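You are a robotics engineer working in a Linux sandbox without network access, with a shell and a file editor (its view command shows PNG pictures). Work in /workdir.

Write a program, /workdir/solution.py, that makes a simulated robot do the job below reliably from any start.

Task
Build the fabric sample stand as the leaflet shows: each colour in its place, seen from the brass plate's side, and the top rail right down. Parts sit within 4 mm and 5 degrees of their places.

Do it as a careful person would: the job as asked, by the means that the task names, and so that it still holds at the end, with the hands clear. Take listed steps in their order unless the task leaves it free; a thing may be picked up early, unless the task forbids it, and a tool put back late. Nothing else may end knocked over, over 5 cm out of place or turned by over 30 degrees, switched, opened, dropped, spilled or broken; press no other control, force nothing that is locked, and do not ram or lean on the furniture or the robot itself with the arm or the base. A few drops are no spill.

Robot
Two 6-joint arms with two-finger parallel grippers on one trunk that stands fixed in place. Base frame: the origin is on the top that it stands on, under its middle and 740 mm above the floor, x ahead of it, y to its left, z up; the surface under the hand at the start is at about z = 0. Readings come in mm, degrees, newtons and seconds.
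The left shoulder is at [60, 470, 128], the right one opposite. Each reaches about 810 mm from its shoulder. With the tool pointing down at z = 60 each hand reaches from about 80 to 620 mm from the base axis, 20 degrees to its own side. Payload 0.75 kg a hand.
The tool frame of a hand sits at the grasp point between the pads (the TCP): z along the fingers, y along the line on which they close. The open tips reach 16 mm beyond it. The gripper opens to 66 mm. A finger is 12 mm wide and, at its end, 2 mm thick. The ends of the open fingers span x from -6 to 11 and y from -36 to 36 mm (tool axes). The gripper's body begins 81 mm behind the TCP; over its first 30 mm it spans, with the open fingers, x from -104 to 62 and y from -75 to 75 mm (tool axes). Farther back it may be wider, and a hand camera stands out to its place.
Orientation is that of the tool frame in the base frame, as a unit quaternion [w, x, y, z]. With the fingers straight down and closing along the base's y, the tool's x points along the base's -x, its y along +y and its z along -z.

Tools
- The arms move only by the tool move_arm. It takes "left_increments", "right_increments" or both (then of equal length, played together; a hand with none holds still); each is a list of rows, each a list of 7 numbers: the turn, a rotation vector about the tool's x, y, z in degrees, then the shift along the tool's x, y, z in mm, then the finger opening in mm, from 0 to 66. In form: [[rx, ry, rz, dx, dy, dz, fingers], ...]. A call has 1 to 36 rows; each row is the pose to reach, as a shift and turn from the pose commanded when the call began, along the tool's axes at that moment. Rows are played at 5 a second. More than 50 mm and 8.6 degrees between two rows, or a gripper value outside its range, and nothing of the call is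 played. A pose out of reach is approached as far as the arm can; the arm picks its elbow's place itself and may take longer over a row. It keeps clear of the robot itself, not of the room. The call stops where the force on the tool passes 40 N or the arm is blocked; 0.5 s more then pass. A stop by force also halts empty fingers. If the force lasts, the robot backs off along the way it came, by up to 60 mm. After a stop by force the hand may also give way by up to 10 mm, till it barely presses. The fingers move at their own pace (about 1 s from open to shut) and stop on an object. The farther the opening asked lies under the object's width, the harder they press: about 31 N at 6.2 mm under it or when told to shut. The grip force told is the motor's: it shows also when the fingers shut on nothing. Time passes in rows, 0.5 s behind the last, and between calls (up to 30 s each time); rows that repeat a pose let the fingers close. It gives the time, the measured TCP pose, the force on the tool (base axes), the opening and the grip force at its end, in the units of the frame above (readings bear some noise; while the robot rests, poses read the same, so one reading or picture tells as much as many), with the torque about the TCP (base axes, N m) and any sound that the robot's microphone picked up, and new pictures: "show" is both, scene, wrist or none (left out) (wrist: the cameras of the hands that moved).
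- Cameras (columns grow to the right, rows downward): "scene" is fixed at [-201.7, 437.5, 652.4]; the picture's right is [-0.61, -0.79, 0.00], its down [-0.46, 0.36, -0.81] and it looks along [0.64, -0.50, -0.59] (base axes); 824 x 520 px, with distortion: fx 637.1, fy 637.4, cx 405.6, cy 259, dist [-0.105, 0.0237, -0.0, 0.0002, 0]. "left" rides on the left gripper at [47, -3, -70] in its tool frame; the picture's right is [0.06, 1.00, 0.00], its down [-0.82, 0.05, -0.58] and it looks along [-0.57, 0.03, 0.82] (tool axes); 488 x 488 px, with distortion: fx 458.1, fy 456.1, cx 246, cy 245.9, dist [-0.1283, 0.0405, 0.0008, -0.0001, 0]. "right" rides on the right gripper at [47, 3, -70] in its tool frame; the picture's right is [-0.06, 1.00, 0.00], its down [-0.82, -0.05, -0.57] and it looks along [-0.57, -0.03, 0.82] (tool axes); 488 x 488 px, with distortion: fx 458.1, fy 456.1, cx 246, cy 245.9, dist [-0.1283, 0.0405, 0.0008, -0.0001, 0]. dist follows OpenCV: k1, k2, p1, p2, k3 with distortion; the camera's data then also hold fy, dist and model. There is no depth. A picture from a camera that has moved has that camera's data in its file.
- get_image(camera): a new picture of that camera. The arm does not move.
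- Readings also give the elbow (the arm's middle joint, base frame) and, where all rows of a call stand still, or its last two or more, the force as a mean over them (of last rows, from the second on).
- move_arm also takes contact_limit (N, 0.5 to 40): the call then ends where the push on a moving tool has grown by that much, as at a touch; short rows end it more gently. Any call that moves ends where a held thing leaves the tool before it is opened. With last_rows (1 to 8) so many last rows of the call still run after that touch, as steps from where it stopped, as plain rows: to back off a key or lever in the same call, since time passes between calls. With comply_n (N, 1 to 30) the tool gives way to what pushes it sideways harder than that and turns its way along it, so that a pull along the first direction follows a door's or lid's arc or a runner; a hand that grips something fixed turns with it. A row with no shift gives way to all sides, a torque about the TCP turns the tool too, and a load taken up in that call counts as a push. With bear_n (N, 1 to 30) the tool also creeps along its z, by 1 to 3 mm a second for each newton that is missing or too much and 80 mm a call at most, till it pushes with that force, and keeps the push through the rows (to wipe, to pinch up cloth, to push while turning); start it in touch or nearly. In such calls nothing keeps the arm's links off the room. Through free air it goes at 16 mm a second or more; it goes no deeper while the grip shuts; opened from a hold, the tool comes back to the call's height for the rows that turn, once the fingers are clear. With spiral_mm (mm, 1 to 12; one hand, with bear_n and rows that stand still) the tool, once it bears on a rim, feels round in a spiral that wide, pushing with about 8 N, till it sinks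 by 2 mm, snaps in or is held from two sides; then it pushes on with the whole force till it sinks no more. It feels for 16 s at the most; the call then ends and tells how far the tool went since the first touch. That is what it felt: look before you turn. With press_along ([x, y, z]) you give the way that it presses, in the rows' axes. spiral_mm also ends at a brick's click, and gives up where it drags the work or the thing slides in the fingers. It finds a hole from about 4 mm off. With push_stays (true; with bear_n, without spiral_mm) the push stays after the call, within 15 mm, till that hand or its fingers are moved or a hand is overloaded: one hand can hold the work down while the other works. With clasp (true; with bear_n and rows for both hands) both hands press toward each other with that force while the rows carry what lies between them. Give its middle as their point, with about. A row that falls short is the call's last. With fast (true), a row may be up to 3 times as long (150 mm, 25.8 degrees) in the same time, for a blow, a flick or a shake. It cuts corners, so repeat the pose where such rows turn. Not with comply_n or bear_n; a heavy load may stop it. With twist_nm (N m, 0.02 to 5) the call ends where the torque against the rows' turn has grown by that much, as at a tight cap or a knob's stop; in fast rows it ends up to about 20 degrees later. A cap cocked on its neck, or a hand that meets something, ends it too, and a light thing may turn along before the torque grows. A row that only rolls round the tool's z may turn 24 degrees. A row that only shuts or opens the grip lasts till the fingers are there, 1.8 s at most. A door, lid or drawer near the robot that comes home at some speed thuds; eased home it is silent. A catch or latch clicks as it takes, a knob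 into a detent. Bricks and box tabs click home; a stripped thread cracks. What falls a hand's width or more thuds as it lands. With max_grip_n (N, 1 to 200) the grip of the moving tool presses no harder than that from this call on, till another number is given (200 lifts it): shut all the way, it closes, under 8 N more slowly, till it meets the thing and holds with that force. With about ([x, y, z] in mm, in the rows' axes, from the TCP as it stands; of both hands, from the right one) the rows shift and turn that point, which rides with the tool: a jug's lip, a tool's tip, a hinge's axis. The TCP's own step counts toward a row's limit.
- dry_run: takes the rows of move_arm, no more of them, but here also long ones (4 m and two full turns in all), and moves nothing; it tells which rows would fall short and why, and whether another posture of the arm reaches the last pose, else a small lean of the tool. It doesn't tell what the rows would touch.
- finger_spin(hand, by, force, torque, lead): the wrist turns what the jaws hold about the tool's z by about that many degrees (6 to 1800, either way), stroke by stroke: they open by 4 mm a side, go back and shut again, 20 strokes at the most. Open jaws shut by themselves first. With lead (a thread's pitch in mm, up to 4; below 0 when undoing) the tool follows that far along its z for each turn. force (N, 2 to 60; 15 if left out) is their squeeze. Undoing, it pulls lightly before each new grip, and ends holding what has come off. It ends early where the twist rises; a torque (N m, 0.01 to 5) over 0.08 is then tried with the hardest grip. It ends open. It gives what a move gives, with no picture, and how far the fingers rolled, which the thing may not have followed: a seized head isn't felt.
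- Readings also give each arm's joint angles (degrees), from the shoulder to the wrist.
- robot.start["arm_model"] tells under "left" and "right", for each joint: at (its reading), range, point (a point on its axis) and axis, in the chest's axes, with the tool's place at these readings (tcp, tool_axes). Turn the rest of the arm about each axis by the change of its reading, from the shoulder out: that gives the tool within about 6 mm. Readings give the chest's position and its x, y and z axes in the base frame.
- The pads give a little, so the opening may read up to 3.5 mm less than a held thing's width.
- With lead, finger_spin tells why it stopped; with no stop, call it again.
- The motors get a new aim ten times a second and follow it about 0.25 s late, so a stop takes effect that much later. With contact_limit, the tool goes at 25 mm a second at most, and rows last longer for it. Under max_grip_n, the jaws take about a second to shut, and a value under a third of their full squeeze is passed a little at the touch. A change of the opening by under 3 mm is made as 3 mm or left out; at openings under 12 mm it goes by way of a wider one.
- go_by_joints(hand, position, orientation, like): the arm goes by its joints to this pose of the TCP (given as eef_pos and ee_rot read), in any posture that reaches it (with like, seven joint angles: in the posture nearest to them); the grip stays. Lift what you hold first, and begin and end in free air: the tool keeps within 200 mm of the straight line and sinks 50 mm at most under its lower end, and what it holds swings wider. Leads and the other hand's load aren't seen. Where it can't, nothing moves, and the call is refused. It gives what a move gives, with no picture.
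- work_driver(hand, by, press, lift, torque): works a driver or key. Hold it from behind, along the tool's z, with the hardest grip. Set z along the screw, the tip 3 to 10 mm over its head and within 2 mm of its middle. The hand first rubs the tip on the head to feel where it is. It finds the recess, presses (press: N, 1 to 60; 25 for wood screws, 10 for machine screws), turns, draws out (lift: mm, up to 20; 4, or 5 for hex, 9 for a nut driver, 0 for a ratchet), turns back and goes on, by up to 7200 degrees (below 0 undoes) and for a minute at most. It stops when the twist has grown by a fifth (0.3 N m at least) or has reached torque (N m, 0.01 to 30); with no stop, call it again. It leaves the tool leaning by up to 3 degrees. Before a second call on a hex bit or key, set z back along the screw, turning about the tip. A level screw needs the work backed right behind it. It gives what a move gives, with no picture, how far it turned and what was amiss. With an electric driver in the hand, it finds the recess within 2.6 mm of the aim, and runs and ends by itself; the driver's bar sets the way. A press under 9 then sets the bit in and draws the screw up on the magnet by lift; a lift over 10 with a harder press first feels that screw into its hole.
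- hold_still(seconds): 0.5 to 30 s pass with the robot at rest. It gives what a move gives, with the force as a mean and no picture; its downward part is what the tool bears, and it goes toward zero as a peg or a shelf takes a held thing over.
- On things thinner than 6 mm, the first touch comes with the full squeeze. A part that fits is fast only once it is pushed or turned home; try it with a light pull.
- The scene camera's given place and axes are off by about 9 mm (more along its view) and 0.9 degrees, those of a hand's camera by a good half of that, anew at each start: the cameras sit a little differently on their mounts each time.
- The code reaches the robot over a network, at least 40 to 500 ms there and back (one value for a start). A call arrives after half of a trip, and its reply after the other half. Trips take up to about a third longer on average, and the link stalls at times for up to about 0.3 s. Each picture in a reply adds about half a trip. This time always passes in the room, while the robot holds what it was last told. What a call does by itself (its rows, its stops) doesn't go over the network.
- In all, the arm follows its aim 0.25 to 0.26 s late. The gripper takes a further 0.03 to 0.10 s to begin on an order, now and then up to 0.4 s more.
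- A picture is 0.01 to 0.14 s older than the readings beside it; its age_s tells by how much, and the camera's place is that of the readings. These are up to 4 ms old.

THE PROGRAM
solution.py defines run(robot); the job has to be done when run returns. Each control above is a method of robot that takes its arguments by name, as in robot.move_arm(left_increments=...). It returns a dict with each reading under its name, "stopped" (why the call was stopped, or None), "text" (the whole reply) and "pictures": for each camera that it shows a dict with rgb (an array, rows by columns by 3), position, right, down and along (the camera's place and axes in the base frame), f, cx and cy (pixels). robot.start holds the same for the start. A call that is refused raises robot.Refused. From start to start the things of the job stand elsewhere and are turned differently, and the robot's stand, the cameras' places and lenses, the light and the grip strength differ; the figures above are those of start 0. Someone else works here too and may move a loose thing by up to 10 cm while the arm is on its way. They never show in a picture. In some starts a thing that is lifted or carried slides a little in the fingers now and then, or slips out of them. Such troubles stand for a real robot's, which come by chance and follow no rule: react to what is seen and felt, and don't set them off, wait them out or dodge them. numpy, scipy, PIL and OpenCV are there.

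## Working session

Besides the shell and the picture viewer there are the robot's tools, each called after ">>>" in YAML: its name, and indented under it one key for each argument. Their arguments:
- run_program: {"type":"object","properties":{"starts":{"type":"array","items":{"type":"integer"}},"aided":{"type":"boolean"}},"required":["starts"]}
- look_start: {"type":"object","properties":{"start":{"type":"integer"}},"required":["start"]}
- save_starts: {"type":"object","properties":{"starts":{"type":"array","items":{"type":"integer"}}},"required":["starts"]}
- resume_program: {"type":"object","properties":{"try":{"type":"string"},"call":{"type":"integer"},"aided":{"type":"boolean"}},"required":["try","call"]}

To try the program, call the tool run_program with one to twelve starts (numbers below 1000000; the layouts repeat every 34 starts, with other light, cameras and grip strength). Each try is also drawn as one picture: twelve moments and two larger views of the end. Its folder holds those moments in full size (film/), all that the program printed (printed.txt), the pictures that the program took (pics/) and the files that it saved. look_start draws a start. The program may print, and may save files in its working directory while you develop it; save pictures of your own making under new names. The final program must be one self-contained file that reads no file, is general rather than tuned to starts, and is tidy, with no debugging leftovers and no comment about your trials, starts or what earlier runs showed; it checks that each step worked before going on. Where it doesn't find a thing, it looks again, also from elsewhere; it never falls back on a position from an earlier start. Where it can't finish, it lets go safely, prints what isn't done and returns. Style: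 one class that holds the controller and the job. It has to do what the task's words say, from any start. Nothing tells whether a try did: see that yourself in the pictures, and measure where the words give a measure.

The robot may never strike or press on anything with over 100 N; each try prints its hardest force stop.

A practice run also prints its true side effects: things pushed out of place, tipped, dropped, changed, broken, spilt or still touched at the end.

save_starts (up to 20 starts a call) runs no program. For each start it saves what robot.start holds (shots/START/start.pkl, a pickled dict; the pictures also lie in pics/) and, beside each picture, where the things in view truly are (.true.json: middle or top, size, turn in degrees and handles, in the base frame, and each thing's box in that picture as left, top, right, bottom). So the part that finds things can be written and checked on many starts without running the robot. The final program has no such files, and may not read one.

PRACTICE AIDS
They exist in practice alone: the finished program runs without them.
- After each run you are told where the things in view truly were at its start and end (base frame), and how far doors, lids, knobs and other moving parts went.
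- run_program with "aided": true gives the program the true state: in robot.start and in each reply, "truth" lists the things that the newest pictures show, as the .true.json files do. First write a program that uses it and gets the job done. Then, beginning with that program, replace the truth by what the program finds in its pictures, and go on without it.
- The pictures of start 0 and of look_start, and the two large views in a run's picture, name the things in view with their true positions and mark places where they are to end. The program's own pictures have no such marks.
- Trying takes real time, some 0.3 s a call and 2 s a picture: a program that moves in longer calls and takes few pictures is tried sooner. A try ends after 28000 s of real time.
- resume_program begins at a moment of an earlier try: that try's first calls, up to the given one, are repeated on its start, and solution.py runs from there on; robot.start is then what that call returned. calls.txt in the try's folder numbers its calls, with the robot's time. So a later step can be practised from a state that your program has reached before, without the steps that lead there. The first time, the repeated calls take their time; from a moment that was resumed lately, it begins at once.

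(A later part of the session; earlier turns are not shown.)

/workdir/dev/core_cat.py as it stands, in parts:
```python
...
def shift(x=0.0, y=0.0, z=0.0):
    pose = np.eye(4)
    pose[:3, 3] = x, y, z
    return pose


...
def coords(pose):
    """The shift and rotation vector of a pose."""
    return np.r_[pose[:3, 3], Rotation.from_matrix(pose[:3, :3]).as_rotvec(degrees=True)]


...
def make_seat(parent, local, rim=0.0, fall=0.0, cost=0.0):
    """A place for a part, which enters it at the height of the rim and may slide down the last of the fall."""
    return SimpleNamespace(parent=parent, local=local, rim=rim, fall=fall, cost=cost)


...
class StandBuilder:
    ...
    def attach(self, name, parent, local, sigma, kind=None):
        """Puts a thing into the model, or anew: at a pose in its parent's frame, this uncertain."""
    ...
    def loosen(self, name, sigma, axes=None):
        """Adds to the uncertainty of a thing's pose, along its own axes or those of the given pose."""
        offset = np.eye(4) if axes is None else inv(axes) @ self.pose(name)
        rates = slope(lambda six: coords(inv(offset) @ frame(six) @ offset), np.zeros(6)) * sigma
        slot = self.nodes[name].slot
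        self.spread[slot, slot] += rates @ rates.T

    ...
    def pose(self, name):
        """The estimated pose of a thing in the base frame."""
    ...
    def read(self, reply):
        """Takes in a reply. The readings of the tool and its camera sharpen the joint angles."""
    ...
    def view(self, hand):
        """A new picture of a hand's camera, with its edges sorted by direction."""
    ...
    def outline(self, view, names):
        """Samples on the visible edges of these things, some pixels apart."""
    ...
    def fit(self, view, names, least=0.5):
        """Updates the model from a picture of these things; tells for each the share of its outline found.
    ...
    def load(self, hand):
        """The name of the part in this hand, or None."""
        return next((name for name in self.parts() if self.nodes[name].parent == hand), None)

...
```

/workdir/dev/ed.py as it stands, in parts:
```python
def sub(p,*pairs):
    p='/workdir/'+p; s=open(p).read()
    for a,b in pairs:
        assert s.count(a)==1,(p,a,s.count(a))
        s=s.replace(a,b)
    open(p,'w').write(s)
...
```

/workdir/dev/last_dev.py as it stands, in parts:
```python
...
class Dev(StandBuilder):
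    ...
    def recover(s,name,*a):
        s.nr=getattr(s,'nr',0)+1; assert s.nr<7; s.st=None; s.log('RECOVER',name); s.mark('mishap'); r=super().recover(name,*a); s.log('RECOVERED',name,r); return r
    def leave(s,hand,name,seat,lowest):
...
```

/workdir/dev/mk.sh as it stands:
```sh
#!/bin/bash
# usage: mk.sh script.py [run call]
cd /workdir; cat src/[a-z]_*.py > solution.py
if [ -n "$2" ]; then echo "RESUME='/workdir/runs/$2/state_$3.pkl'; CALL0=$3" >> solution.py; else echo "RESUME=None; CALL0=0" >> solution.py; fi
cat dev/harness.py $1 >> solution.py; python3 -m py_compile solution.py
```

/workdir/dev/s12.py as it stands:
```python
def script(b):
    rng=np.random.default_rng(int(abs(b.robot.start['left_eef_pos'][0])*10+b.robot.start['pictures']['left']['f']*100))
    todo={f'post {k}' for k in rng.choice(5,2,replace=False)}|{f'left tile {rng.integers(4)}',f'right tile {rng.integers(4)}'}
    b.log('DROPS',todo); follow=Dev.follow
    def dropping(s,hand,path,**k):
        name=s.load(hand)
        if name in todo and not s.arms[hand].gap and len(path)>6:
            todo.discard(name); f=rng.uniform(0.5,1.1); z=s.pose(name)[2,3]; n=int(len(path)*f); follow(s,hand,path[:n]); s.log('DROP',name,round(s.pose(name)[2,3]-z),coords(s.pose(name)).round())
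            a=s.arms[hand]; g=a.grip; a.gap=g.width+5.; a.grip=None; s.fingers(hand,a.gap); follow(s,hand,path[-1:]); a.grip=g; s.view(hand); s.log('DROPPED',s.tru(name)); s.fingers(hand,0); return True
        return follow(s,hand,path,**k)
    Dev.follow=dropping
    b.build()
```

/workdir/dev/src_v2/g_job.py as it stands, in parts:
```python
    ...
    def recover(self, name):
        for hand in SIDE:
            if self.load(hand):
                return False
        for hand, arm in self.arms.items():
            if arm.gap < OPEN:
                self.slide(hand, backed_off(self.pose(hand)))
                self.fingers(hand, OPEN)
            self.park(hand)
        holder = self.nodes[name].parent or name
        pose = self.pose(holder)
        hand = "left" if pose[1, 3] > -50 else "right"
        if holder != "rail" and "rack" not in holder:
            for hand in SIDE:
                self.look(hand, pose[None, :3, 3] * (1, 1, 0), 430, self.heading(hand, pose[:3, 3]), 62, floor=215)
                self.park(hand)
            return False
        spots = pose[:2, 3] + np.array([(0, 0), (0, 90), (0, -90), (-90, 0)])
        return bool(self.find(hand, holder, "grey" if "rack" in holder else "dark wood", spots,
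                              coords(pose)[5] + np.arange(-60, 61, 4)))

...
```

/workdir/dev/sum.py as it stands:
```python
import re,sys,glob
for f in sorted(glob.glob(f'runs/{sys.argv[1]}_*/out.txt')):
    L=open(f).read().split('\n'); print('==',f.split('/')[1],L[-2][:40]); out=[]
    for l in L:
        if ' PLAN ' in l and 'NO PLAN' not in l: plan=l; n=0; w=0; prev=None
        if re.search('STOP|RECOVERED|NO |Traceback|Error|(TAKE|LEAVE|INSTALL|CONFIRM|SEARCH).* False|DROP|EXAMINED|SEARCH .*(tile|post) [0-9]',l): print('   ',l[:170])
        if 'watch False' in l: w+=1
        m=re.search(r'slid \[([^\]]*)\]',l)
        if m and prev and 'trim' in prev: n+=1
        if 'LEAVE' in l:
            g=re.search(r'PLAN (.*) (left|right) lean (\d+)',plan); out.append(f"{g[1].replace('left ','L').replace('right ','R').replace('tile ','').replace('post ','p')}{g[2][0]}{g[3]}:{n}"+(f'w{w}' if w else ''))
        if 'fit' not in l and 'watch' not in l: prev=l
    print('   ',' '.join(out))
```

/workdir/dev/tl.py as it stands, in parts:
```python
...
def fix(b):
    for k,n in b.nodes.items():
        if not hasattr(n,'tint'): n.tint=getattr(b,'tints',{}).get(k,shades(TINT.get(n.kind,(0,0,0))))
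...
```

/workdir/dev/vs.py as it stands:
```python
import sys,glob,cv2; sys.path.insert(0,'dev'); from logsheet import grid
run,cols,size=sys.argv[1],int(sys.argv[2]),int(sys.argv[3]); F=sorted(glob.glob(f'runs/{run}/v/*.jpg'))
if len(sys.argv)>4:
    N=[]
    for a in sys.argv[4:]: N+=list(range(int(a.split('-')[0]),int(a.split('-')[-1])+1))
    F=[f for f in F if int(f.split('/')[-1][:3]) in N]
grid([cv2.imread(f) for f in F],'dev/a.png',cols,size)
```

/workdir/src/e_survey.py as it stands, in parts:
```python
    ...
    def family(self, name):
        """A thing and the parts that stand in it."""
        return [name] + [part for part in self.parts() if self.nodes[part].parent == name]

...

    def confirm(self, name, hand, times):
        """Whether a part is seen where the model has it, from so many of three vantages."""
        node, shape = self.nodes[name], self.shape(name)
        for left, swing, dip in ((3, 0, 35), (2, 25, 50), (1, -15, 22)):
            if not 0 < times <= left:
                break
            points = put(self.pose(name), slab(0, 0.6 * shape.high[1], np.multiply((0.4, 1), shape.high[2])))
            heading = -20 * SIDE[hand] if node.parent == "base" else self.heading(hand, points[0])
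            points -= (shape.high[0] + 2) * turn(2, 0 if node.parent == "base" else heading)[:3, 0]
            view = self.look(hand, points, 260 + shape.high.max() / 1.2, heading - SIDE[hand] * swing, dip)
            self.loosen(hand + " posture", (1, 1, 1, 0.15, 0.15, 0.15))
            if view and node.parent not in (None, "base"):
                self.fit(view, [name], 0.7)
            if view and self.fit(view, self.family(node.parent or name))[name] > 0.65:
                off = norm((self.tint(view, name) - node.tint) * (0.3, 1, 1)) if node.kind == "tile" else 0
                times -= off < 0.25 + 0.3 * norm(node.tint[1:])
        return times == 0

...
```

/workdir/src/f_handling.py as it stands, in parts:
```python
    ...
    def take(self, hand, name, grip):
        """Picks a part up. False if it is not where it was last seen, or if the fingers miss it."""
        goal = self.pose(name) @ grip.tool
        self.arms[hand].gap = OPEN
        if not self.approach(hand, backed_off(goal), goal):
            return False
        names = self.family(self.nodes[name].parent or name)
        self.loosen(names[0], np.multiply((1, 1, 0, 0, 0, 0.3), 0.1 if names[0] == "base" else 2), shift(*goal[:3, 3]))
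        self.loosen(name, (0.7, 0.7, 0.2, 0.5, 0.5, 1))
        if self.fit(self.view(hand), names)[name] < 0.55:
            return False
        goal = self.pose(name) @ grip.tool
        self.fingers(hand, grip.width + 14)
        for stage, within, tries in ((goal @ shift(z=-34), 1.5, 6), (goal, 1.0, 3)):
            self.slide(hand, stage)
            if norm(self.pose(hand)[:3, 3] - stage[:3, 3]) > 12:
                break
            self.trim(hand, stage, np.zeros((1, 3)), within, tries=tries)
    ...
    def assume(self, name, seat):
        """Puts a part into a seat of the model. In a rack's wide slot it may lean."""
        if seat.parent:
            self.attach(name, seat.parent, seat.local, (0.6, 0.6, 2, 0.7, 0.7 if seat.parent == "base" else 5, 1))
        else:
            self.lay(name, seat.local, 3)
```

```bash
cd /workdir; for s in 238; do echo == $s; awk '{l[NR]=$0; if(/DROP /)last=NR} END{for(i=last-4;i<=NR && i<last+70;i++)print l[i]}' runs/048_start$s/out.txt | cut -c1-260; done
```

```text
== 238
[616 t1260 c226] PLAN right tile 1 right lean 30 [-0.  -0.9] to [339.   1.  34.   0.   0.   0.] fall 72.0
[619 t1275 c227] fit 111 r {'right rack': 0.95, 'right tile 0': 1.0, 'right tile 1': 0.86, 'right tile 2': 1.0, 'right tile 3': 1.0} [-0.3  0.4 -0.8  0.  -0.  -0. ]
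[621 t1279 c227]   trim 0 [ 1.  -0.9  0.6] [-0.3 -0.3 -0.4]
[622 t1281 c227]   trim 0 [ 0.2 -0.4 -0.4] [ 0.  -0.2 -0.1]
[624 t1284 c227] DROP right tile 1 27 [ 306. -396.   33.   -0.   -1.  -21.]
[627 t1288 c227] DROPPED est [ 306.4 -396.7   76.3] [ -0.5  -1.3 -21.1] true ([305.0, -395.0, 34.0], -111.0, 0)
[628 t1289 c227] RECOVER right tile 1
[628 t1289 c227] MARK mishap
[638 t1317 c234] spot 113 base 0.59 [ 339.3 -101.2    0.1   -0.     0.1    0.3]
[640 t1326 c240] spot 114 base 0.58 [ 339.4 -101.4    0.1    0.     0.1    0.2]
[640 t1326 c240] SEARCH base right [ 339.4 -101.4    0.1    0.     0.1    0.2]
[643 t1340 c246] spot 115 right rack 0.69 [ 330.4 -405.1   -0.1    0.     0.   -20.5]
[645 t1348 c251] spot 116 right rack 0.72 [ 330.4 -405.4   -0.1    0.     0.   -20.4]
[645 t1348 c251] SEARCH right rack right [ 330.4 -405.4   -0.1    0.     0.   -20.4]
[648 t1361 c253] spot 117 rail 0.68 [ 471.6 -137.9    0.     0.    -0.    -4.6]
[648 t1361 c253] SEARCH rail right [ 471.6 -137.9    0.     0.    -0.    -4.6]
[651 t1373 c259] spot 118 left rack 0.71 [354.6 194.5   0.    0.    0.  -14.9]
[651 t1373 c259] SEARCH left rack left [354.6 194.5   0.    0.    0.  -14.9]
[654 t1385 c263] spot 119 post rack 0.83 [549.4 166.1  -0.1   0.    0.  -24.5]
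[656 t1392 c266] spot 120 post rack 0.89 [549.3 166.6   0.1   0.    0.  -24.5]
[656 t1392 c266] SEARCH post rack left [549.3 166.6   0.1   0.    0.  -24.5]
[660 t1411 c267] fit 121 r {'right tile 1': 0.76} [-1.   1.6 -1.2 -0.1 -5.8  0. ]
[660 t1411 c267] fit 121 r {'right rack': 0.98, 'right tile 0': 0.96, 'right tile 1': 0.64, 'right tile 2': 0.76, 'right tile 3': 0.94} [ 1.5 -0.   0.8 -0.  -0.  -0. ]
[663 t1425 c267] fit 122 r {'right tile 1': 0.75} [ 4.5  0.8 -1.  -0.1  3.   0. ]
[663 t1425 c267] fit 122 r {'right rack': 0.9, 'right tile 0': 0.2, 'right tile 1': 0.53, 'right tile 2': 0.32, 'right tile 3': 0.15} [-0.1 -1.1 -0.8 -0.2  0.1 -0. ]
[663 t1425 c267] CONFIRM right tile 1 False right rack est [ 307.  -395.    30.9] [ -1.5  -4.1 -20.5] true ([305.0, -395.0, 34.0], -111.0, 0)
[666 t1434 c273] spot 123 right tile 1 0.18 [ 359.  -379.1   26.    83.9   58.5  -83.9]
[668 t1442 c278] spot 124 right tile 1 0.16 [ 318.2 -393.1   26.    16.4   88.9  -16.4]
[670 t1449 c283] spot 125 right tile 1 0.14 [ 311.6 -356.8   26.    84.1   58.3  -84.1]
[672 t1459 c288] spot 126 right tile 1 0.16 [ 353.2 -393.3   26.    83.9   58.5  -83.9]
[674 t1468 c294] spot 127 right tile 1 0.22 [ 318.4 -393.9   26.    15.7   89.   -15.7]
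[676 t1476 c299] spot 128 right tile 1 0.2 [ 334.4 -429.6   26.   -53.1   78.2   53.1]
[678 t1486 c304] spot 129 right tile 1 0.32 [ 331.1 -387.7   26.    83.2   59.1  -83.2]
[680 t1496 c311] spot 130 right tile 1 0.15 [ 356.8 -377.5   26.    84.    58.4  -84. ]
[682 t1505 c316] spot 131 right tile 1 0.18 [ 262.8 -371.9   26.    16.5   88.9  -16.5]
[684 t1518 c321] spot 132 right tile 1 0.07 [ 329.7 -355.4   26.    83.6   58.7  -83.6]
[687 t1532 c325] spot 133 right tile 1 0.25 [ 294.3 -353.1   26.    84.3   58.1  -84.3]
[689 t1541 c332] spot 134 right tile 1 0.26 [ 333.3 -399.6   26.    16.    89.   -16. ]
[691 t1551 c338] spot 135 right tile 1 0.19 [ 278.5 -408.6   26.   -53.7   77.9   53.7]
[694 t1568 c344] spot 136 right tile 1 0.15 [ 280.8 -418.8   26.    16.7   88.9  -16.7]
[694 t1568 c344] NO VANTAGE left (array([[ 261.26, -449.36,   33.04],
       [ 327.54, -475.22,   33.04],
       [ 287.12, -383.08,   33.04],
       [ 353.4 , -408.94,   33.04]]), 430, -74.61987367392368, 62, 0.0, 215)
[696 t1579 c349] spot 137 right tile 1 0.12 [ 296.3 -377.6   26.    53.1   78.2  -53.1]
[696 t1579 c349] NO VANTAGE left (array([[ 306.53, -546.57,    0.  ]]), 430, -76.36829091983653, 62, 0.0, 215)
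[696 t1579 c349] NO VANTAGE left (array([[ 176.53, -396.57,    0.  ]]), 430, -82.34122439947959, 62, 0.0, 215)
[698 t1588 c353] spot 138 right tile 1 0.1 [ 630.3 -398.6    6.    68.5   69.8  -68.4]
[698 t1588 c353] SEARCH right tile 1 None [ 630.3 -398.6    6.    68.5   69.8  -68.4]
[698 t1588 c353] RECOVERED right tile 1 False
[698 t1588 c353] INSTALL right tile 1 False
[698 t1588 c353] MARK right tile 1
```

```bash
cd /workdir && python3 dev/vs.py 048_start238 2 700 121 122
```

```text
(no output)
```

View /workdir/dev/a.png

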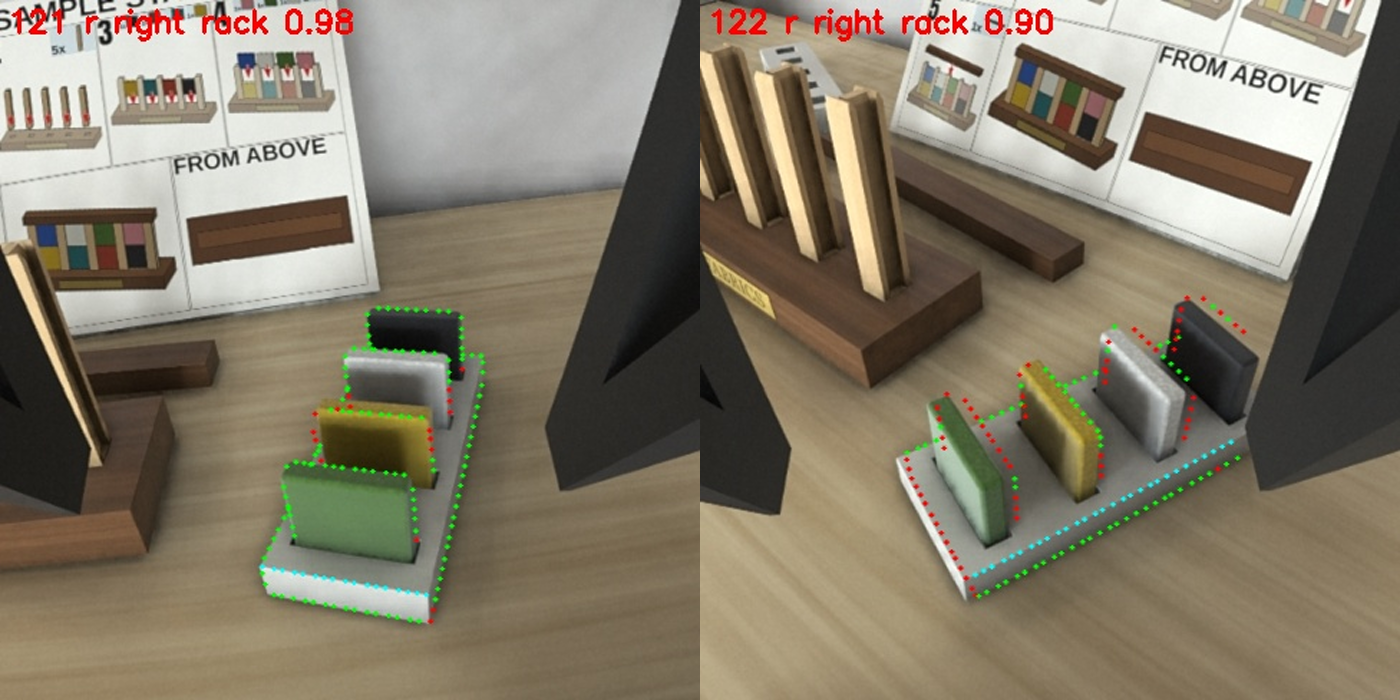

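```bash
cd /workdir && cp dev/src_v7/f_handling.py dev/src_v7/e_survey.py src/ && python3 - <<'E'
exec(open('dev/ed.py').read())
sub('src/e_survey.py',('''    def confirm(self, name, hand, times):''','''    def sighted(self, view, name, least):
        """Whether a picture shows this share of a part's outline. In a rack's wide slot the part may lean."""
        holder = self.nodes[name].parent
        shares = self.fit(view, self.family(holder or name))
        if shares[name] > least or holder in (None, "base") or shares[holder] < 0.75:
            return shares[name] > least
        self.loosen(name, (1, 0, 2, 0, 5, 0))
        return self.fit(view, [name], 0.85)[name] > 0.85

    def confirm(self, name, hand, times):'''),
("if view and self.fit(view, self.family(node.parent or name))[name] > 0.65:","if view and self.sighted(view, name, 0.65):"))
sub('src/f_handling.py',('''        names = self.family(self.nodes[name].parent or name)
        self.loosen(names[0], np.multiply((1, 1, 0, 0, 0, 0.3), 0.1 if names[0] == "base" else 2), shift(*goal[:3, 3]))
''','''        holder = self.nodes[name].parent or name
        self.loosen(holder, np.multiply((1, 1, 0, 0, 0, 0.3), 0.1 if holder == "base" else 2), shift(*goal[:3, 3]))
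'''),("if self.fit(self.view(hand), names)[name] < 0.55:","if not self.sighted(self.view(hand), name, 0.55):"))
E
cat > dev/t52.py <<'E'
exec(open('dev/tl.py').read())
def go(run,ns,name,take=False):
    b=None
    for n in ns:
        c,hand,v,rgb=load(run,n); fix(c)
        if b is None:
            b=c; node=b.nodes[name]
            if not take: b.assume(name,make_seat(node.parent,node.local))
        else:
            b.robot=c.robot; b.robot.next=pickle.load(open(f'runs/{run}/v/{n:03d}.pkl','rb'))[1]; b.attach(hand + " posture", hand + " arm", np.eye(4), (0.4, 0.4, 0.4, 0.1, 0.1, 0.1)); v=b.view(hand)
        if not take: b.loosen(hand+' posture',(1,1,1,.15,.15,.15))
        print(run,n,b.sighted(v,name,0.55 if take else 0.65),coords(inv(b.pose(node.parent)@node.local)@b.pose(name)).round(1))
go('046_start231',(10,11),'right tile 1')
go('047_start231',(10,11),'right tile 1')
go('045_start231',(95,),'right tile 1',True)
go('048_start238',(121,122),'right tile 1')
E
python3 dev/t52.py; grep -n 'fit .*rack' runs/045_start231/out.txt | sed -n 8,20p | cut -c1-200
```

```text
046_start231 10 True [-0.6  0.1  0.7 -0.1  6.9  0. ]
046_start231 11 True [-0.7  0.2  0.8 -0.2  7.  -0.1]
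047_start231 10 True [-0.9  0.1  0.7 -0.1  7.1 -0.1]
047_start231 11 True [-1.1  0.2  0.8 -0.2  7.4 -0.1]
045_start231 95 True [-1.2 -0.6 -0.1  0.4  7.4  0.2]
048_start238 121 True [ 0.1 -0.2 -0.2 -0.   0.1  0.2]
048_start238 122 True [ 0.1 -0.1 -0.2 -0.   0.1 -0.1]
143:[233 t710 c169] fit 61 l {'post rack': 0.92, 'post 0': 0.78, 'post 1': 0.88, 'post 2': 0.72} [ 0.4 -0.2 -0.1 -0.   0.   0.1]
147:[243 t721 c175] fit 62 l {'post rack': 1.0, 'post 0': 1.0, 'post 1': 0.86, 'post 2': 0.94} [-1.4 -0.3  0.1  0.  -0.1  0.4]
173:[275 t796 c185] fit 68 l {'post rack': 1.0, 'post 0': 0.89, 'post 1': 0.94} [-0.3 -0.2  0.2  0.  -0.   0.1]
203:[311 t869 c196] fit 75 l {'post rack': 0.0, 'post 0': 0.86} [-0.1  0.3 -0.1  0.  -0.   0. ]
233:[345 t943 c205] fit 82 r {'right rack': 0.97, 'right tile 0': 1.0, 'right tile 1': 0.97, 'right tile 2': 0.88, 'right tile 3': 0.0} [ 0.4  0.2  0.3 -0.   0.   0.1]
254:[388 t1089 c251] fit 93 r {'right rack': 1.0, 'right tile 0': 1.0, 'right tile 1': 0.71, 'right tile 2': 1.0, 'right tile 3': 0.95} [ 0.6 -0.1 -0.9 -0.   0.2 -0. ]
257:[390 t1101 c259] fit 94 r {'right rack': 0.94, 'right tile 0': 0.88, 'right tile 1': 0.71, 'right tile 2': 0.95, 'right tile 3': 1.0} [ 0.6 -0.3 -0.6 -0.   0.1 -0. ]
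262:[397 t1112 c262] fit 95 r {'right rack': 0.82, 'right tile 0': 1.0, 'right tile 1': 0.15, 'right tile 2': 1.0, 'right tile 3': 0.75} [0.5 0.6 0.2 0.  0.  0. ]
```

```bash
cd /workdir && grep -n 'PLAN rail' -A32 runs/048_start231/out.txt | cut -c1-220 | head -70; python3 dev/sum.py 048 | cut -c1-250
```

```text
615:[809 t2279 c465] PLAN rail right lean 10 [-0. -1.] to [336. -51. 148.  -0.  -0.  -0.] fall 0.0
616-[811 t2286 c465] fit 200 r {'rail': 1.0} [-0.1 -0.3 -0.1  0.  -0.  -0. ]
617-[813 t2290 c465]   trim 0 [ 0.   0.2 -0.2] [-0.   0.2  0. ]
618-[815 t2293 c465]   trim 1 [ 0.3 -0.1 -0.1] [-0.1  0.2 -0.1]
619-[817 t2297 c465] HEARD stopped in row 10 (right hand): the held thing left the tool; the commanded pose is now the measured one
620-[817 t2297 c465] STOP stopped in row 10 (right hand): the held thing left the tool; the commanded pose is now the measured one [65.7, 0.0] [[202.0, -41.7, 262.5], [458.9, -237.0, 54.2]]
621-[817 t2297 c465] RECOVER rail
622-[817 t2297 c465] MARK mishap
623-[827 t2326 c472] spot 201 base 0.54 [336.4 -50.   -0.2  -0.1  -0.   -0.5]
624-[829 t2336 c478] spot 202 base 0.45 [335.6 -51.    0.   -0.   -0.   -0.4]
625-[829 t2336 c478] SEARCH base right [335.6 -51.    0.   -0.   -0.   -0.4]
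626-[832 t2351 c483] spot 203 right rack 0.84 [ 241.6 -354.8   -0.    -0.     0.   -15.3]
627-[832 t2351 c483] SEARCH right rack right [ 241.6 -354.8   -0.    -0.     0.   -15.3]
628-[835 t2363 c488] spot 204 left rack 0.87 [332.9 207.1   0.   -0.   -0.   -5.8]
629-[835 t2363 c488] SEARCH left rack left [332.9 207.1   0.   -0.   -0.   -5.8]
630-[838 t2373 c492] spot 205 post rack 0.75 [500.9 262.    0.   -0.    0.  -11.7]
631-[840 t2380 c496] spot 206 post rack 0.73 [501.1 262.1   0.   -0.    0.  -11.7]
632-[840 t2380 c496] SEARCH post rack left [501.1 262.1   0.   -0.    0.  -11.7]
633-[843 t2393 c499] spot 207 rail 0.8 [ 458.7 -240.1   -0.     0.    -0.    -0.6]
634-[845 t2398 c502] spot 208 rail 0.82 [ 458.6 -240.1   -0.    -0.    -0.    -0.6]
635-[845 t2398 c502] SEARCH rail right [ 458.6 -240.1   -0.    -0.    -0.    -0.6]
636-[845 t2398 c502] RECOVERED rail True
637:[845 t2398 c504] PLAN rail right lean 20 [-0.  -0.9] to [335. -51. 149.  -0.  -0.  -0.] fall 0.0
638-[847 t2410 c505] fit 209 r {'rail': 0.98} [-0.2  0.3 -0.3 -0.1  0.  -0. ]
639-[849 t2413 c505]   trim 0 [ 0.  -0.2 -0.3] [0.1 0.  0.2]
640-[851 t2417 c505]   trim 1 [0.4 0.5 0.1] [ 0.2 -0.2  0.1]
641-[853 t2421 c505] TAKE rail True 33.5 [-0.  -0.6 -0.2 -0.1  0.  -0. ]
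642-[856 t2435 c506] fit 210 l {'base': 0.95, 'right tile 0': 1.0, 'right tile 1': 1.0, 'right tile 2': 1.0, 'right tile 3': 0.5, 'left tile 0': 0.75, 'left tile 1': 0.62, 'left tile 2': 0.88, 'left tile 3': 0.94, 'post 
643-[856 t2435 c506] fit 210 l {'rail': 1.0} [ 0.1 -0.7  0.3  0.1  0.4 -0. ]
644-[856 t2435 c507]   CENTRE [-0.  0.  0. -0. -0. -0.]
645-[856 t2435 c507] fit 210 l {'rail': 1.0} [ 0.2 -0.7  0.3  0.1  0.3 -0.1]
646-[856 t2435 c507]   watch True hd -26 rel [-1.4 -1.4 30.5 -0.5  0.6  0.1] slip [-0.1 -0.6  0.3  0.1  0.2 -0. ] est [334.6 -52.3 189. ] [-0.5  0.6 -0.4] true ([333.0, -50.0, 189.0], -90.0, 1)
647-[857 t2437 c507] fit 211 r {'rail': 0.69} [-0.   0.3 -0.2  0.1 -0.   0.1]
648-[858 t2439 c507]   slid [-0.1 -0.8 14.8 -0.4  0.2  0. ] [1.9, 1.4, 5.9] 33.5
649-[864 t2447 c507]   trim 6 [ 0.3 -0.1  5.6 -0.2 -0.1  7.3] [0.4 0.  0.1]
650-[865 t2448 c507] fit 212 l {'base': 1.0, 'right tile 0': 1.0, 'right tile 1': 1.0, 'right tile 2': 1.0, 'right tile 3': 0.5, 'left tile 0': 0.75, 'left tile 1': 0.62, 'left tile 2': 0.88, 'left tile 3': 1.0, 'post 0'
651-[865 t2448 c507] fit 212 l {'rail': 0.98} [ 0.   0.1  0.1 -0.  -0.   0. ]
652-[865 t2448 c507]   watch True hd -26 rel [-0.  -0.1 14.8  0.3  0.1  0.1] slip [-0.1 -0.2  0.2  0.2  0.2  0.1] est [335.9 -51.2 173.3] [ 0.3  0.  -0.4] true ([334.0, -49.0, 173.0], -90.0, 0)
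653-[867 t2453 c507] fit 213 l {'base': 1.0, 'right tile 0': 0.5, 'right tile 1': 0.0, 'right tile 2': 1.0, 'right tile 3': 0.38, 'left tile 0': 0.62, 'left tile 1': 0.9, 'left tile 2': 0.91, 'left tile 3': 1.0, 'post 0'
654-[867 t2453 c507] fit 213 l {'rail': 0.89} [-1.   0.1  0.3  0.   0.1 -0. ]
655-[867 t2453 c507]   watch True hd -58 rel [-1.5 -0.5 14.7  0.2  0.3  0. ] slip [-0.1 -0.2  0.2  0.2  0.3  0.1] est [334.6 -51.6 173.1] [ 0.1  0.2 -0.4] true ([334.0, -50.0, 172.0], -90.0, 0)
656-[873 t2461 c507]   trim 6 [-1.  -0.7  5.2  0.1 -0.7  6.5] [ 0.3  0.1 -0.2]
657-[874 t2462 c507] fit 214 l {'base': 1.0, 'right tile 0': 0.5, 'right tile 1': 0.0, 'right tile 2': 1.0, 'right tile 3': 0.38, 'left tile 0': 0.62, 'left tile 1': 1.0, 'left tile 2': 1.0, 'left tile 3': 0.88, 'post 0'
658-[874 t2462 c507] fit 214 l {'rail': 0.93} [ 0.2 -0.1  0.2  0.1 -0.  -0. ]
659-[874 t2462 c507]   watch True hd -58 rel [-0.2 -0.9 14.5  0.3  0.  -0.3] slip [-0.1 -0.2  0.4  0.2  0.3  0.1] est [335.8 -52.  173. ] [ 0.3 -0.  -0.8] true ([335.0, -50.0, 172.0], -90.0, 0)
660-[875 t2464 c507]   trim 1 [-0.1 -0.9  5.4  0.1 -0.9  7.1] [ 0.3 -0.1 -0. ]
661-[876 t2466 c507]   slid [ 0.4  0.   3.9 -0.6  0.6 -0. ] dip 12.3 [ 0.    1.28 -0.04  0.05 -0.04 -0.04] [-1.0, -2.1, 2.2]
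662-[877 t2468 c507]   slid [ 0.5  1.1  1.2 -0.6  0.8  0.1] dip 8.4 [ 0.01  0.36 -0.03  0.18 -0.16 -0.13] [-8.5, -10.2, 0.1]
663-[878 t2470 c507]   slid [ 0.5  0.5  1.2  0.4 -0.3  0. ] [11.4, 14.4, 3.8] 33.5
664-[882 t2479 c509] fit 215 l {'base': 1.0, 'right tile 0': 0.75, 'right tile 1': 0.88, 'right tile 2': 0.75, 'right tile 3': 0.5, 'rail': 0.99, 'left tile 0': 0.75, 'left tile 1': 0.5, 'left tile 2': 0.75, 'left tile 3
665-[882 t2479 c509] CONFIRM rail True base est [336.6 -50.8 159.5] [ 0.   0.4 -0.4] true ([336.0, -49.0, 159.0], -90.0, 0)
666-[882 t2479 c509] LEAVE rail True [0.4 0.4 1.  0.1 0.4 0.1] est [336.6 -50.8 159.5] [ 0.   0.4 -0.4] true ([336.0, -49.0, 159.0], -90.0, 0)
667-[882 t2479 c509] INSTALL rail True
668-[882 t2479 c509] MARK rail
== 048_start227 [833 t2142 c375] MARK rail
    [0 t0 c0] DROPS {'post 1', 'right tile 1', 'left tile 0', 'post 3'}
    [118 t303 c47] DROP post 3 23 [511. 275.  31.   0.   0.  13.]
    [121 t306 c47] DROPPED est [511.6 275.6 123.7] [ 0.3 -0.3 12.3] true ([515.0, 271.0, 81.0], -78.0, 0)
    [157 t440 c99] RECOVERED post 3 True
    [271 t633 c117] DROP post 1 28 [531. 182.  36.   0.   0.  12.]
    [274 t637 c117] DROPPED est [532.1 181.1 122.9] [ 0.4  0.4 12.2] true ([535.0, 177.0, 81.0], -77.0, 0)
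    [310 t771 c169] RECOVERED post 1 True
    [388 t918 c184] DROP right tile 1 42 [ 250. -352.   48.   -0.   -0.  -10.]
    [391 t921 c184] DROPPED est [ 248.8 -350.6   77.2] [ -0.1  -0.4 -10.2] true ([253.0, -352.0, 34.0], -100.0, 0)
    [427 t1054 c234] RECOVERED right tile 1 True
    [504 t1257 c257] DROP left tile 0 39 [273. 202.  45.   0.  -0.   6.]
    [507 t1260 c257] DROPPED est [274.9 199.1  78.5] [-0.2 -0.3  6.2] true ([274.0, 198.0, 35.0], -84.0, 7)
    [543 t1387 c302] RECOVERED left tile 0 True
    p4l60:1 p3l35:1 p2l35:1 p1l35:1 p0l35:1 R1r40:1 L2l30:1 L0l40:1 R3r0:2 L3l10:2 R2r20:1 R0r10:1 L1l10:0 L1r0:1 railr10:1
== 048_start230 [804 t2302 c349] MARK rail
    [0 t0 c0] DROPS {'post 3', 'right tile 2', 'left tile 1', 'post 1'}
    [88 t304 c53] NO ROUTE right [ 41.15 -42.98 148.38  23.57  43.42 -34.81] [113.04 -22.07 105.22 -28.2   97.54  85.93]
    [109 t344 c58] DROP post 3 32 [475. 319.  41.   0.  -0.  -2.]
    [112 t348 c58] DROPPED est [475.4 317.7 122.6] [ 0.1 -0.2 -2. ] true ([477.0, 312.0, 81.0], -92.0, 0)
    [146 t494 c108] RECOVERED post 3 True
    [256 t714 c128] DROP post 1 40 [473. 222.  49.   0.  -0.  -2.]
    [259 t718 c128] DROPPED est [473.5 220.7 124.4] [ 0.2 -0.3 -2.3] true ([473.0, 216.0, 81.0], -92.0, 0)
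    [291 t853 c170] RECOVERED post 1 True
    [557 t1577 c239] DROP right tile 2 39 [ 181. -249.   45.    0.    0.   25.]
    [560 t1582 c239] DROPPED est [ 183.4 -248.8   77.3] [-0.3  0.1 25.3] true ([176.0, -251.0, 34.0], -66.0, 0)
    [590 t1710 c274] RECOVERED right tile 2 True
    [695 t1958 c298] DROP left tile 1 40 [132. 280.  47.   0.   0.   3.]
    [698 t1962 c298] DROPPED est [132.7 279.5  76.9] [0.1 0.4 2.5] true ([133.0, 279.0, 34.0], -87.0, 0)
    [726 t2080 c330] STOPPED left None ["left hand out of reach, approached as far as the arm can: row 10 (row 10: the arm would meet the robot's body; short by 5.0 mm and 2.
    [731 t2097 c331] RECOVERED left tile 1 True
    p4l45:1 p3l35:1 p2l15:1 p1l0:1 p0l15:1 R1r40:1 L2l10:1 L0l10:1 R3r0:1 L3l0:1 R2r20:1 R0r10:1 L1l30:1 railr20:1
== 048_start231 [882 t2479 c509] MARK rail
    [0 t0 c0] DROPS {'left tile 0', 'post 2', 'right tile 1', 'post 4'}
    [61 t215 c45] DROP post 4 37 [518. 355.  46.  -0.   0. -10.]
    [64 t219 c46] DROPPED est [518.4 355.6 124.8] [ -0.   -0.2 -10.8] true ([513.0, 359.0, 81.0], -98.0, 0)
    [104 t362 c98] RECOVERED post 4 True
    [188 t568 c116] DROP post 2 44 [501. 261.  52.   0.  -1. -12.]
    [191 t573 c116] DROPPED est [499.6 260.1 124.9] [  0.   -0.  -11.8] true ([495.0, 264.0, 81.0], -102.0, 0)
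    [231 t720 c167] RECOVERED post 2 True
    [242 t738 c171] TAKE post 2 False 66.0 [  0.3 -34.7 -42.4  -1.1  -0.5   0.5]
    [277 t861 c210] RECOVERED post 2 True
    [288 t877 c213] TAKE post 2 False 66.0 [  0.2 -20.8 -53.9  -0.4  -0.3   0. ]
    [319 t1000 c265] RECOVERED post 2 True
    [420 t1205 c292] NO ROUTE right [ 71.58  12.63  99.75 -12.5   28.36  80.32] [ 69.5    0.27 111.81 -14.88  30.97  18.62]
    [441 t1254 c297] DROP right tile 1 35 [ 219. -349.   41.   -0.   -0.  -15.]
    [444 t1258 c297] DROPPED est [ 218.3 -348.9   77. ] [ -0.1  -0.1 -14.9] true ([221.0, -347.0, 34.0], -105.0, 0)
    [481 t1387 c340] RECOVERED right tile 1 True
    [552 t1584 c363] DROP left tile 0 36 [262. 213.  42.  -0.  -1.  -6.]
    [555 t1588 c363] DROPPED est [261.5 213.9  76.8] [-0.1 -0.8 -6.1] true ([257.0, 215.0, 34.0], -94.0, 0)
    [591 t1716 c408] RECOVERED left tile 0 True
    [817 t2297 c465] STOP stopped in row 10 (right hand): the held thing left the tool; the commanded pose is now the measured one [65.7, 0.0] [[202.0, -41.7, 262.5], [458.9,
    [845 t2398 c502] RECOVERED rail True
    p4l60:1 p3l45:1 p2l35:1 p1l15:1 p0l15:1w1 R1r30:1 L2l30:1 L0l40:1 R3r0:1 L3l10:1 R2r20:1 R0r10:1 L1l0:0 L1r0:1 railr20:1
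== 048_start232 [767 t1951 c335] MARK rail
    [0 t0 c0] DROPS {'post 1', 'right tile 2', 'post 3', 'left tile 3'}
    [113 t291 c47] DROP post 3 33 [487. 279.  41.   0.   1.  16.]
    [116 t294 c47] DROPPED est [488.8 278.9 123.3] [ 0.2  0.4 16.4] true ([489.0, 275.0, 81.0], -74.0, 0)
    [152 t426 c99] RECOVERED post 3 True
    [264 t609 c116] DROP post 1 32 [514. 188.  39.   0.   0.  16.]
    [267 t612 c116] DROPPED est [514.8 186.2 122.9] [-0.1  0.4 16.1] true ([515.0, 183.0, 81.0], -75.0, 0)
    [303 t741 c167] RECOVERED post 1 True
    [514 t1263 c219] DROP left tile 3 40 [321. 232.  47.   0.  -0. -10.]
    [517 t1267 c219] DROPPED est [320.6 232.3  76.4] [ -0.1  -0.1 -10.5] true ([320.0, 229.0, 34.0], -100.0, 0)
    [547 t1365 c249] RECOVERED left tile 3 True
    [585 t1457 c260] DROP right tile 2 42 [ 326. -294.   48.    0.   -0.    8.]
    [588 t1460 c260] DROPPED est [ 326.6 -293.7   77.3] [0.2 0.2 8. ] true ([325.0, -299.0, 34.0], -82.0, 0)
    [618 t1567 c296] RECOVERED right tile 2 True
    p4l60:1 p3l35:1 p2l35:1 p1l15:1 p0l35:1 R1r40:1 L2l30:1 L0l40:1 R3r10:1 L3l20:1 R2r30:1 R0r10:1 L1l0:0 L1r0:1 railr10:1
== 048_start233 [818 t2235 c362] MARK rail
    [0 t0 c0] DROPS {'post 3', 'left tile 2', 'post 4', 'right tile 2'}
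    [59 t205 c43] DROP post 4 27 [461. 381.  35.  -0.  -0.  -9.]
    [62 t208 c43] DROPPED est [461.7 381.4 123.8] [ 0.2 -1.1 -9.1] true ([461.0, 380.0, 81.0], -99.0, 0)
    [97 t329 c88] RECOVERED post 4 True
    [214 t585 c107] DROP post 3 37 [451. 334.  45.   0.   0. -10.]
    [217 t589 c107] DROPPED est [452.8 333.  124.4] [ 0.2 -0.5 -9.8] true ([454.0, 334.0, 81.0], -99.0, 0)
    [254 t719 c153] RECOVERED post 3 True
    [434 t1163 c199] DROP left tile 2 28 [284. 249.  34.   0.  -1.  -7.]
    [437 t1166 c199] DROPPED est [282.9 248.9  77.3] [-0.1 -0.6 -6.6] true ([284.0, 248.0, 34.0], -96.0, 0)
    [471 t1286 c241] RECOVERED left tile 2 True
    [626 t1697 c285] DROP right tile 2 23 [ 295. -255.   30.    0.   -0.   13.]
    [629 t1700 c285] DROPPED est [ 294.6 -255.6   77.8] [ 0.1 -0.2 13.4] true ([299.0, -253.0, 34.0], -76.0, 0)
    [664 t1821 c319] RECOVERED right tile 2 True
    p4l35:4 p3l25:1 p2l15:1 p1l15:1 p0l15:1 R1r40:1 L2l10:1 L0l30:1 R3r10:1 L3l10:1 R2r20:1 R0r10:1 L1l40:1 railr20:2w1
== 048_start234 [817 t2134 c340] MARK rail
    [0 t0 c0] DROPS {'left tile 1', 'right tile 0', 'post 4', 'post 0'}
    [58 t205 c43] DROP post 4 34 [501. 323.  42.   0.  -0.   8.]
    [61 t209 c43] DROPPED est [500.3 323.3 125.5] [ 0.  -0.7  7.7] true ([504.0, 321.0, 81.0], -82.0, 0)
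    [96 t337 c91] RECOVERED post 4 True
    [266 t716 c124] DROP post 0 36 [530. 135.  44.   1.  -0.   9.]
    [269 t719 c124] DROPPED est [530.4 134.1 122.5] [ 0.6 -0.6  9.1] true ([533.0, 131.0, 81.0], -82.0, 0)
    [301 t842 c165] RECOVERED post 0 True
    [582 t1505 c228] STOPPED right None ["right hand out of reach, approached as far as the arm can: row 6 (row 6: the arm would meet the robot's body; short by 5.0 mm and 0.
    [588 t1515 c228] DROP right tile 0 38 [ 170. -372.   44.    0.   -0.   10.]
    [591 t1519 c229] DROPPED est [ 170.2 -375.2   78.4] [ 0.2 -0.4 10.7] true ([170.0, -374.0, 34.0], -80.0, 0)
    [624 t1644 c268] RECOVERED right tile 0 True
    [684 t1763 c280] DROP left tile 1 34 [180. 259.  40.  -0.   0. -36.]
    [687 t1767 c280] DROPPED est [178.7 260.4  76.4] [ -0.1   0.  -35.5] true ([184.0, 259.0, 34.0], -126.0, 0)
    [720 t1888 c318] RECOVERED left tile 1 True
    p4l60:1 p3l45:1 p2l35:1 p1l25:1 p0l25:1 R1r40:1 L2l30:1 L0l40:1 R3r0:1 L3l10:1 R2r20:1 R0r20:1 L1l0:0 L1r0:1 railr10:2
== 048_start235 [843 t2284 c363] MARK rail
    [0 t0 c0] DROPS {'post 0', 'left tile 0', 'post 2', 'right tile 0'}
    [133 t409 c63] DROP post 2 31 [517. 251.  40.   0.  -0.  19.]
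    [136 t412 c63] DROPPED est [517.1 249.1 125. ] [ 0.1 -0.3 19. ] true ([514.0, 248.0, 81.0], -71.0, 0)
    [172 t558 c118] RECOVERED post 2 True
    [288 t788 c139] DROP post 0 41 [551. 160.  50.   0.  -0.  19.]
    [291 t793 c139] DROPPED est [549.6 160.3 126.2] [ 0.5 -0.4 19.3] true ([545.0, 157.0, 81.0], -71.0, 0)
    [325 t923 c183] RECOVERED post 0 True
    [461 t1245 c212] DROP left tile 0 38 [208. 256.  44.  -0.  -0. -14.]
    [464 t1249 c212] DROPPED est [207.6 255.5  77.3] [  0.3  -0.1 -14.2] true ([204.0, 254.0, 34.0], -104.0, 0)
    [499 t1386 c255] RECOVERED left tile 0 True
    [653 t1784 c291] DROP right tile 0 30 [ 167. -353.   35.    0.   -1.    4.]
    [656 t1788 c291] DROPPED est [ 165.5 -355.5   76. ] [ 0.  -0.7  4. ] true ([159.0, -354.0, 34.0], -85.0, 0)
    [688 t1912 c330] RECOVERED right tile 0 True
    p4l60:1 p3l45:1 p2l25:2 p1l25:1 p0l45:1 R1r30:1 L2l30:1 L0l40:1 R3r0:1 L3l10:1 R2r20:1 R0r0:1 L1l0:0 L1r0:1 railr10:2
== 048_start236 [729 t2062 c343] MARK rail
    [0 t0 c0] DROPS {'post 2', 'right tile 3', 'post 3', 'left tile 3'}
    [103 t302 c49] DROP post 3 32 [443. 336.  40.   0.   1.  15.]
    [106 t305 c49] DROPPED est [443.7 335.5 123.4] [-0.   0.5 15. ] true ([448.0, 330.0, 81.0], -76.0, 0)
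    [138 t433 c92] RECOVERED post 3 True
    [194 t542 c105] DROP post 2 37 [455. 289.  45.   0.   0.  15.]
    [197 t546 c105] DROPPED est [456.2 288.8 125.4] [-0.   0.3 14.7] true ([461.0, 283.0, 81.0], -76.0, 0)
    [229 t670 c145] RECOVERED post 2 True
    [449 t1266 c213] DROP right tile 3 43 [ 286. -237.   49.   -0.   -1.   27.]
    [452 t1270 c213] DROPPED est [ 286.7 -234.2   76.8] [ 0.2 -0.9 26.8] true ([283.0, -239.0, 34.0], -64.0, 0)
    [482 t1386 c249] RECOVERED right tile 3 True
    [521 t1489 c261] DROP left tile 3 28 [264. 261.  34.   0.   0.   6.]
    [524 t1492 c262] DROPPED est [264.6 261.7  77.7] [-0.2  0.4  6.2] true ([270.0, 260.0, 34.0], -85.0, 0)
    [554 t1603 c293] RECOVERED left tile 3 True
    p4l45:1 p3l35:1 p2l15:1 p1l0:1 p0l15:1 R1r40:1 L2l10:2 L0l20:1 R3r0:1 L3l10:1 R2r30:1 R0r10:1 L1l30:1 railr20:1
== 048_start237 [709 t1938 c337] MARK rail
    [0 t0 c0] DROPS {'post 1', 'right tile 3', 'post 2', 'left tile 3'}
    [137 t385 c56] DROP post 2 40 [523. 219.  47.   0.   0.   6.]
    [140 t389 c56] DROPPED est [524.3 218.2 122.4] [0.1 0.2 6.3] true ([522.0, 218.0, 81.0], -85.0, 0)
    [174 t514 c101] RECOVERED post 2 True
    [227 t608 c111] DROP post 1 33 [527. 171.  41.   0.   0.   7.]
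    [230 t612 c112] DROPPED est [528.5 170.8 119.9] [0.3 0.5 6.6] true ([529.0, 170.0, 81.0], -84.0, 0)
    [264 t734 c153] RECOVERED post 1 True
    [439 t1165 c198] DROP right tile 3 35 [ 364. -298.   41.   -0.   -0.    9.]
    [442 t1168 c198] DROPPED est [ 363.8 -296.    77.1] [-0.2 -0.5  8.5] true ([363.0, -299.0, 34.0], -82.0, 0)
    [474 t1285 c236] RECOVERED right tile 3 True
    [507 t1377 c246] DROP left tile 3 33 [354. 209.  39.   0.   0. -19.]
    [510 t1380 c246] DROPPED est [354.8 208.5  77.2] [ -0.3  -0.4 -18.7] true ([354.0, 208.0, 34.0], -108.0, 0)
    [544 t1497 c284] RECOVERED left tile 3 True
    p4l60:1 p3l45:1 p2l25:1 p1l45:1 p0l45:1 R1r40:1 L2l30:1 L0l40:1 R3r0:1 L3l20:1 R2r20:1 R0r0:1 L1l0:0 L1r0:1 railr10:1
== 048_start238 [698 t1588 c353] MARK right tile 1
    [0 t0 c0] DROPS {'post 0', 'post 2', 'right tile 1', 'left tile 1'}
    [322 t635 c95] DROP post 2 40 [549. 167.  49.   1.   1. -24.]
    [325 t639 c95] DROPPED est [549.4 166.  123.4] [  0.6   0.3 -24.2] true ([546.0, 167.0, 81.0], -114.0, 0)
    [359 t760 c139] RECOVERED post 2 True
    [543 t1062 c170] DROP post 0 36 [507.  80.  45.   1.   1. -25.]
    [546 t1065 c171] DROPPED est [508.5  79.  127.5] [  0.3  -0.2 -24.7] true ([506.0, 79.0, 81.0], -115.0, 0)
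    [580 t1189 c215] RECOVERED post 0 True
    [624 t1284 c227] DROP right tile 1 27 [ 306. -396.   33.   -0.   -1.  -21.]
    [627 t1288 c227] DROPPED est [ 306.4 -396.7   76.3] [ -0.5  -1.3 -21.1] true ([305.0, -395.0, 34.0], -111.0, 0)
    [663 t1425 c267] CONFIRM right tile 1 False right rack est [ 307.  -395.    30.9] [ -1.5  -4.1 -20.5] true ([305.0, -395.0, 34.0], -111.0, 0)
    [694 t1568 c344] NO VANTAGE left (array([[ 261.26, -449.36,   33.04],
    [696 t1579 c349] NO VANTAGE left (array([[ 306.53, -546.57,    0.  ]]), 430, -76.36829091983653, 62, 0.0, 215)
    [696 t1579 c349] NO VANTAGE left (array([[ 176.53, -396.57,    0.  ]]), 430, -82.34122439947959, 62, 0.0, 215)
    [698 t1588 c353] SEARCH right tile 1 None [ 630.3 -398.6    6.    68.5   69.8  -68.4]
    [698 t1588 c353] RECOVERED right tile 1 False
    [698 t1588 c353] INSTALL right tile 1 False
    p4l35:2 p4r15:1 p3l35:1 p3r15:1 p2l35:1 p2r15:1 p1l45:1 p0l35:1
```

```bash
cd /workdir && grep -n 'RECOVERED post 2\|TAKE post 2' -B4 runs/048_start231/out.txt | cut -c1-220 | grep -v 'spot\|SEARCH'
```

```text
149-[228 t709 c166] fit 62 l {'post rack': 0.92, 'post 0': 0.86, 'post 1': 0.92, 'post 2': 0.3} [ 0.4 -0.5  0.  -0.   0.   0.1]
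150-[231 t720 c166] fit 63 l {'post 2': 0.9} [-0.6  0.2 -0.6 -0.5 -0.3  0. ]
151-[231 t720 c167] fit 63 l {'post rack': 1.0, 'post 0': 0.82, 'post 1': 0.94, 'post 2': 0.8} [-0.6 -1.1  2.1  0.  -0.3 -0.1]
152-[231 t720 c167] CONFIRM post 2 True post rack est [503.3 259.6  85.8] [  0.9   3.  -13.5] true ([495.0, 264.0, 81.0], -102.0, 0)
153:[231 t720 c167] RECOVERED post 2 True
154-[239 t0 c171] PLAN post 2 left lean 45 [0.  0.7] to [336. -52.  12.  -0.  -0.  -1.] fall 0.0
155-[242 t738 c171] fit 64 l {'post rack': 0.64, 'post 0': 0.92, 'post 1': 0.81, 'post 2': 0.39} [-0.9 -0.3  0.4 -0.  -0.   0.3]
156:[242 t738 c171] TAKE post 2 False 66.0 [  0.3 -34.7 -42.4  -1.1  -0.5   0.5]
--
176-[274 t851 c210] fit 75 l {'post rack': 0.97, 'post 0': 0.82, 'post 1': 0.98, 'post 2': 0.32} [ 0.3 -0.4 -0.4 -0.1  0.   0.1]
177-[277 t861 c210] fit 76 l {'post 2': 0.81} [-0.3  0.5  0.  -0.4 -0.3 -0.1]
178-[277 t861 c210] fit 76 l {'post rack': 1.0, 'post 0': 0.74, 'post 1': 0.97, 'post 2': 0.7} [-0.3 -1.2  1.5  0.1 -0.1 -0.2]
179-[277 t861 c210] CONFIRM post 2 True post rack est [503.8 259.4  85.2] [  1.    3.4 -13.6] true ([495.0, 264.0, 81.0], -102.0, 0)
180:[277 t861 c210] RECOVERED post 2 True
181-[285 t0 c213] PLAN post 2 left lean 25 [0.  0.9] to [336. -52.  12.  -0.  -0.  -1.] fall 0.0
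182-[288 t877 c213] fit 77 l {'post rack': 0.75, 'post 0': 0.95, 'post 1': 0.95, 'post 2': 0.32} [-1.1 -0.3  0.3 -0.  -0.   0.3]
183:[288 t877 c213] TAKE post 2 False 66.0 [  0.2 -20.8 -53.9  -0.4  -0.3   0. ]
--
201-[317 t993 c265] fit 87 l {'post rack': 0.99, 'post 0': 0.68, 'post 1': 0.69, 'post 2': 0.79} [ 0.4  0.4  0.3 -0.   0.1  0. ]
202-[319 t1000 c265] fit 88 l {'post 2': 0.78} [-0.3  0.3  0.1  0.  -0.2 -0.1]
203-[319 t1000 c265] fit 88 l {'post rack': 0.94, 'post 0': 0.81, 'post 1': 0.94, 'post 2': 0.79} [ 0.5 -0.4  0.2 -0.1 -0.   0.1]
204-[319 t1000 c265] CONFIRM post 2 True post rack est [500.4 261.1  81.5] [ -0.   -0.3 -12.7] true ([495.0, 264.0, 81.0], -102.0, 0)
205:[319 t1000 c265] RECOVERED post 2 True
206-[327 t0 c269] PLAN post 2 left lean 35 [0.  0.8] to [336. -52.  12.  -0.  -0.  -1.] fall 0.0
207-[329 t1010 c269] fit 89 l {'post rack': 1.0, 'post 0': 0.91, 'post 1': 0.97, 'post 2': 0.82} [-1.  -0.4  0.5 -0.  -0.   0.3]
208-[331 t1013 c269]   trim 0 [-0.   0.2 -2.1] [0.2 0.2 0. ]
209-[332 t1016 c269]   trim 0 [0.1 0.8 0.2] [ 0.1  0.  -0.1]
210:[334 t1020 c269] TAKE post 2 True 20.8 [-0.  -0.3  1.5 -0.1  0.   0. ]
```

```bash
cd /workdir && dev/mk.sh dev/s12.py && sed -i 's/assert s.nr<7/assert s.nr<10/' solution.py && awk 'length>120' src/*.py
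```

```text
(no output)
```

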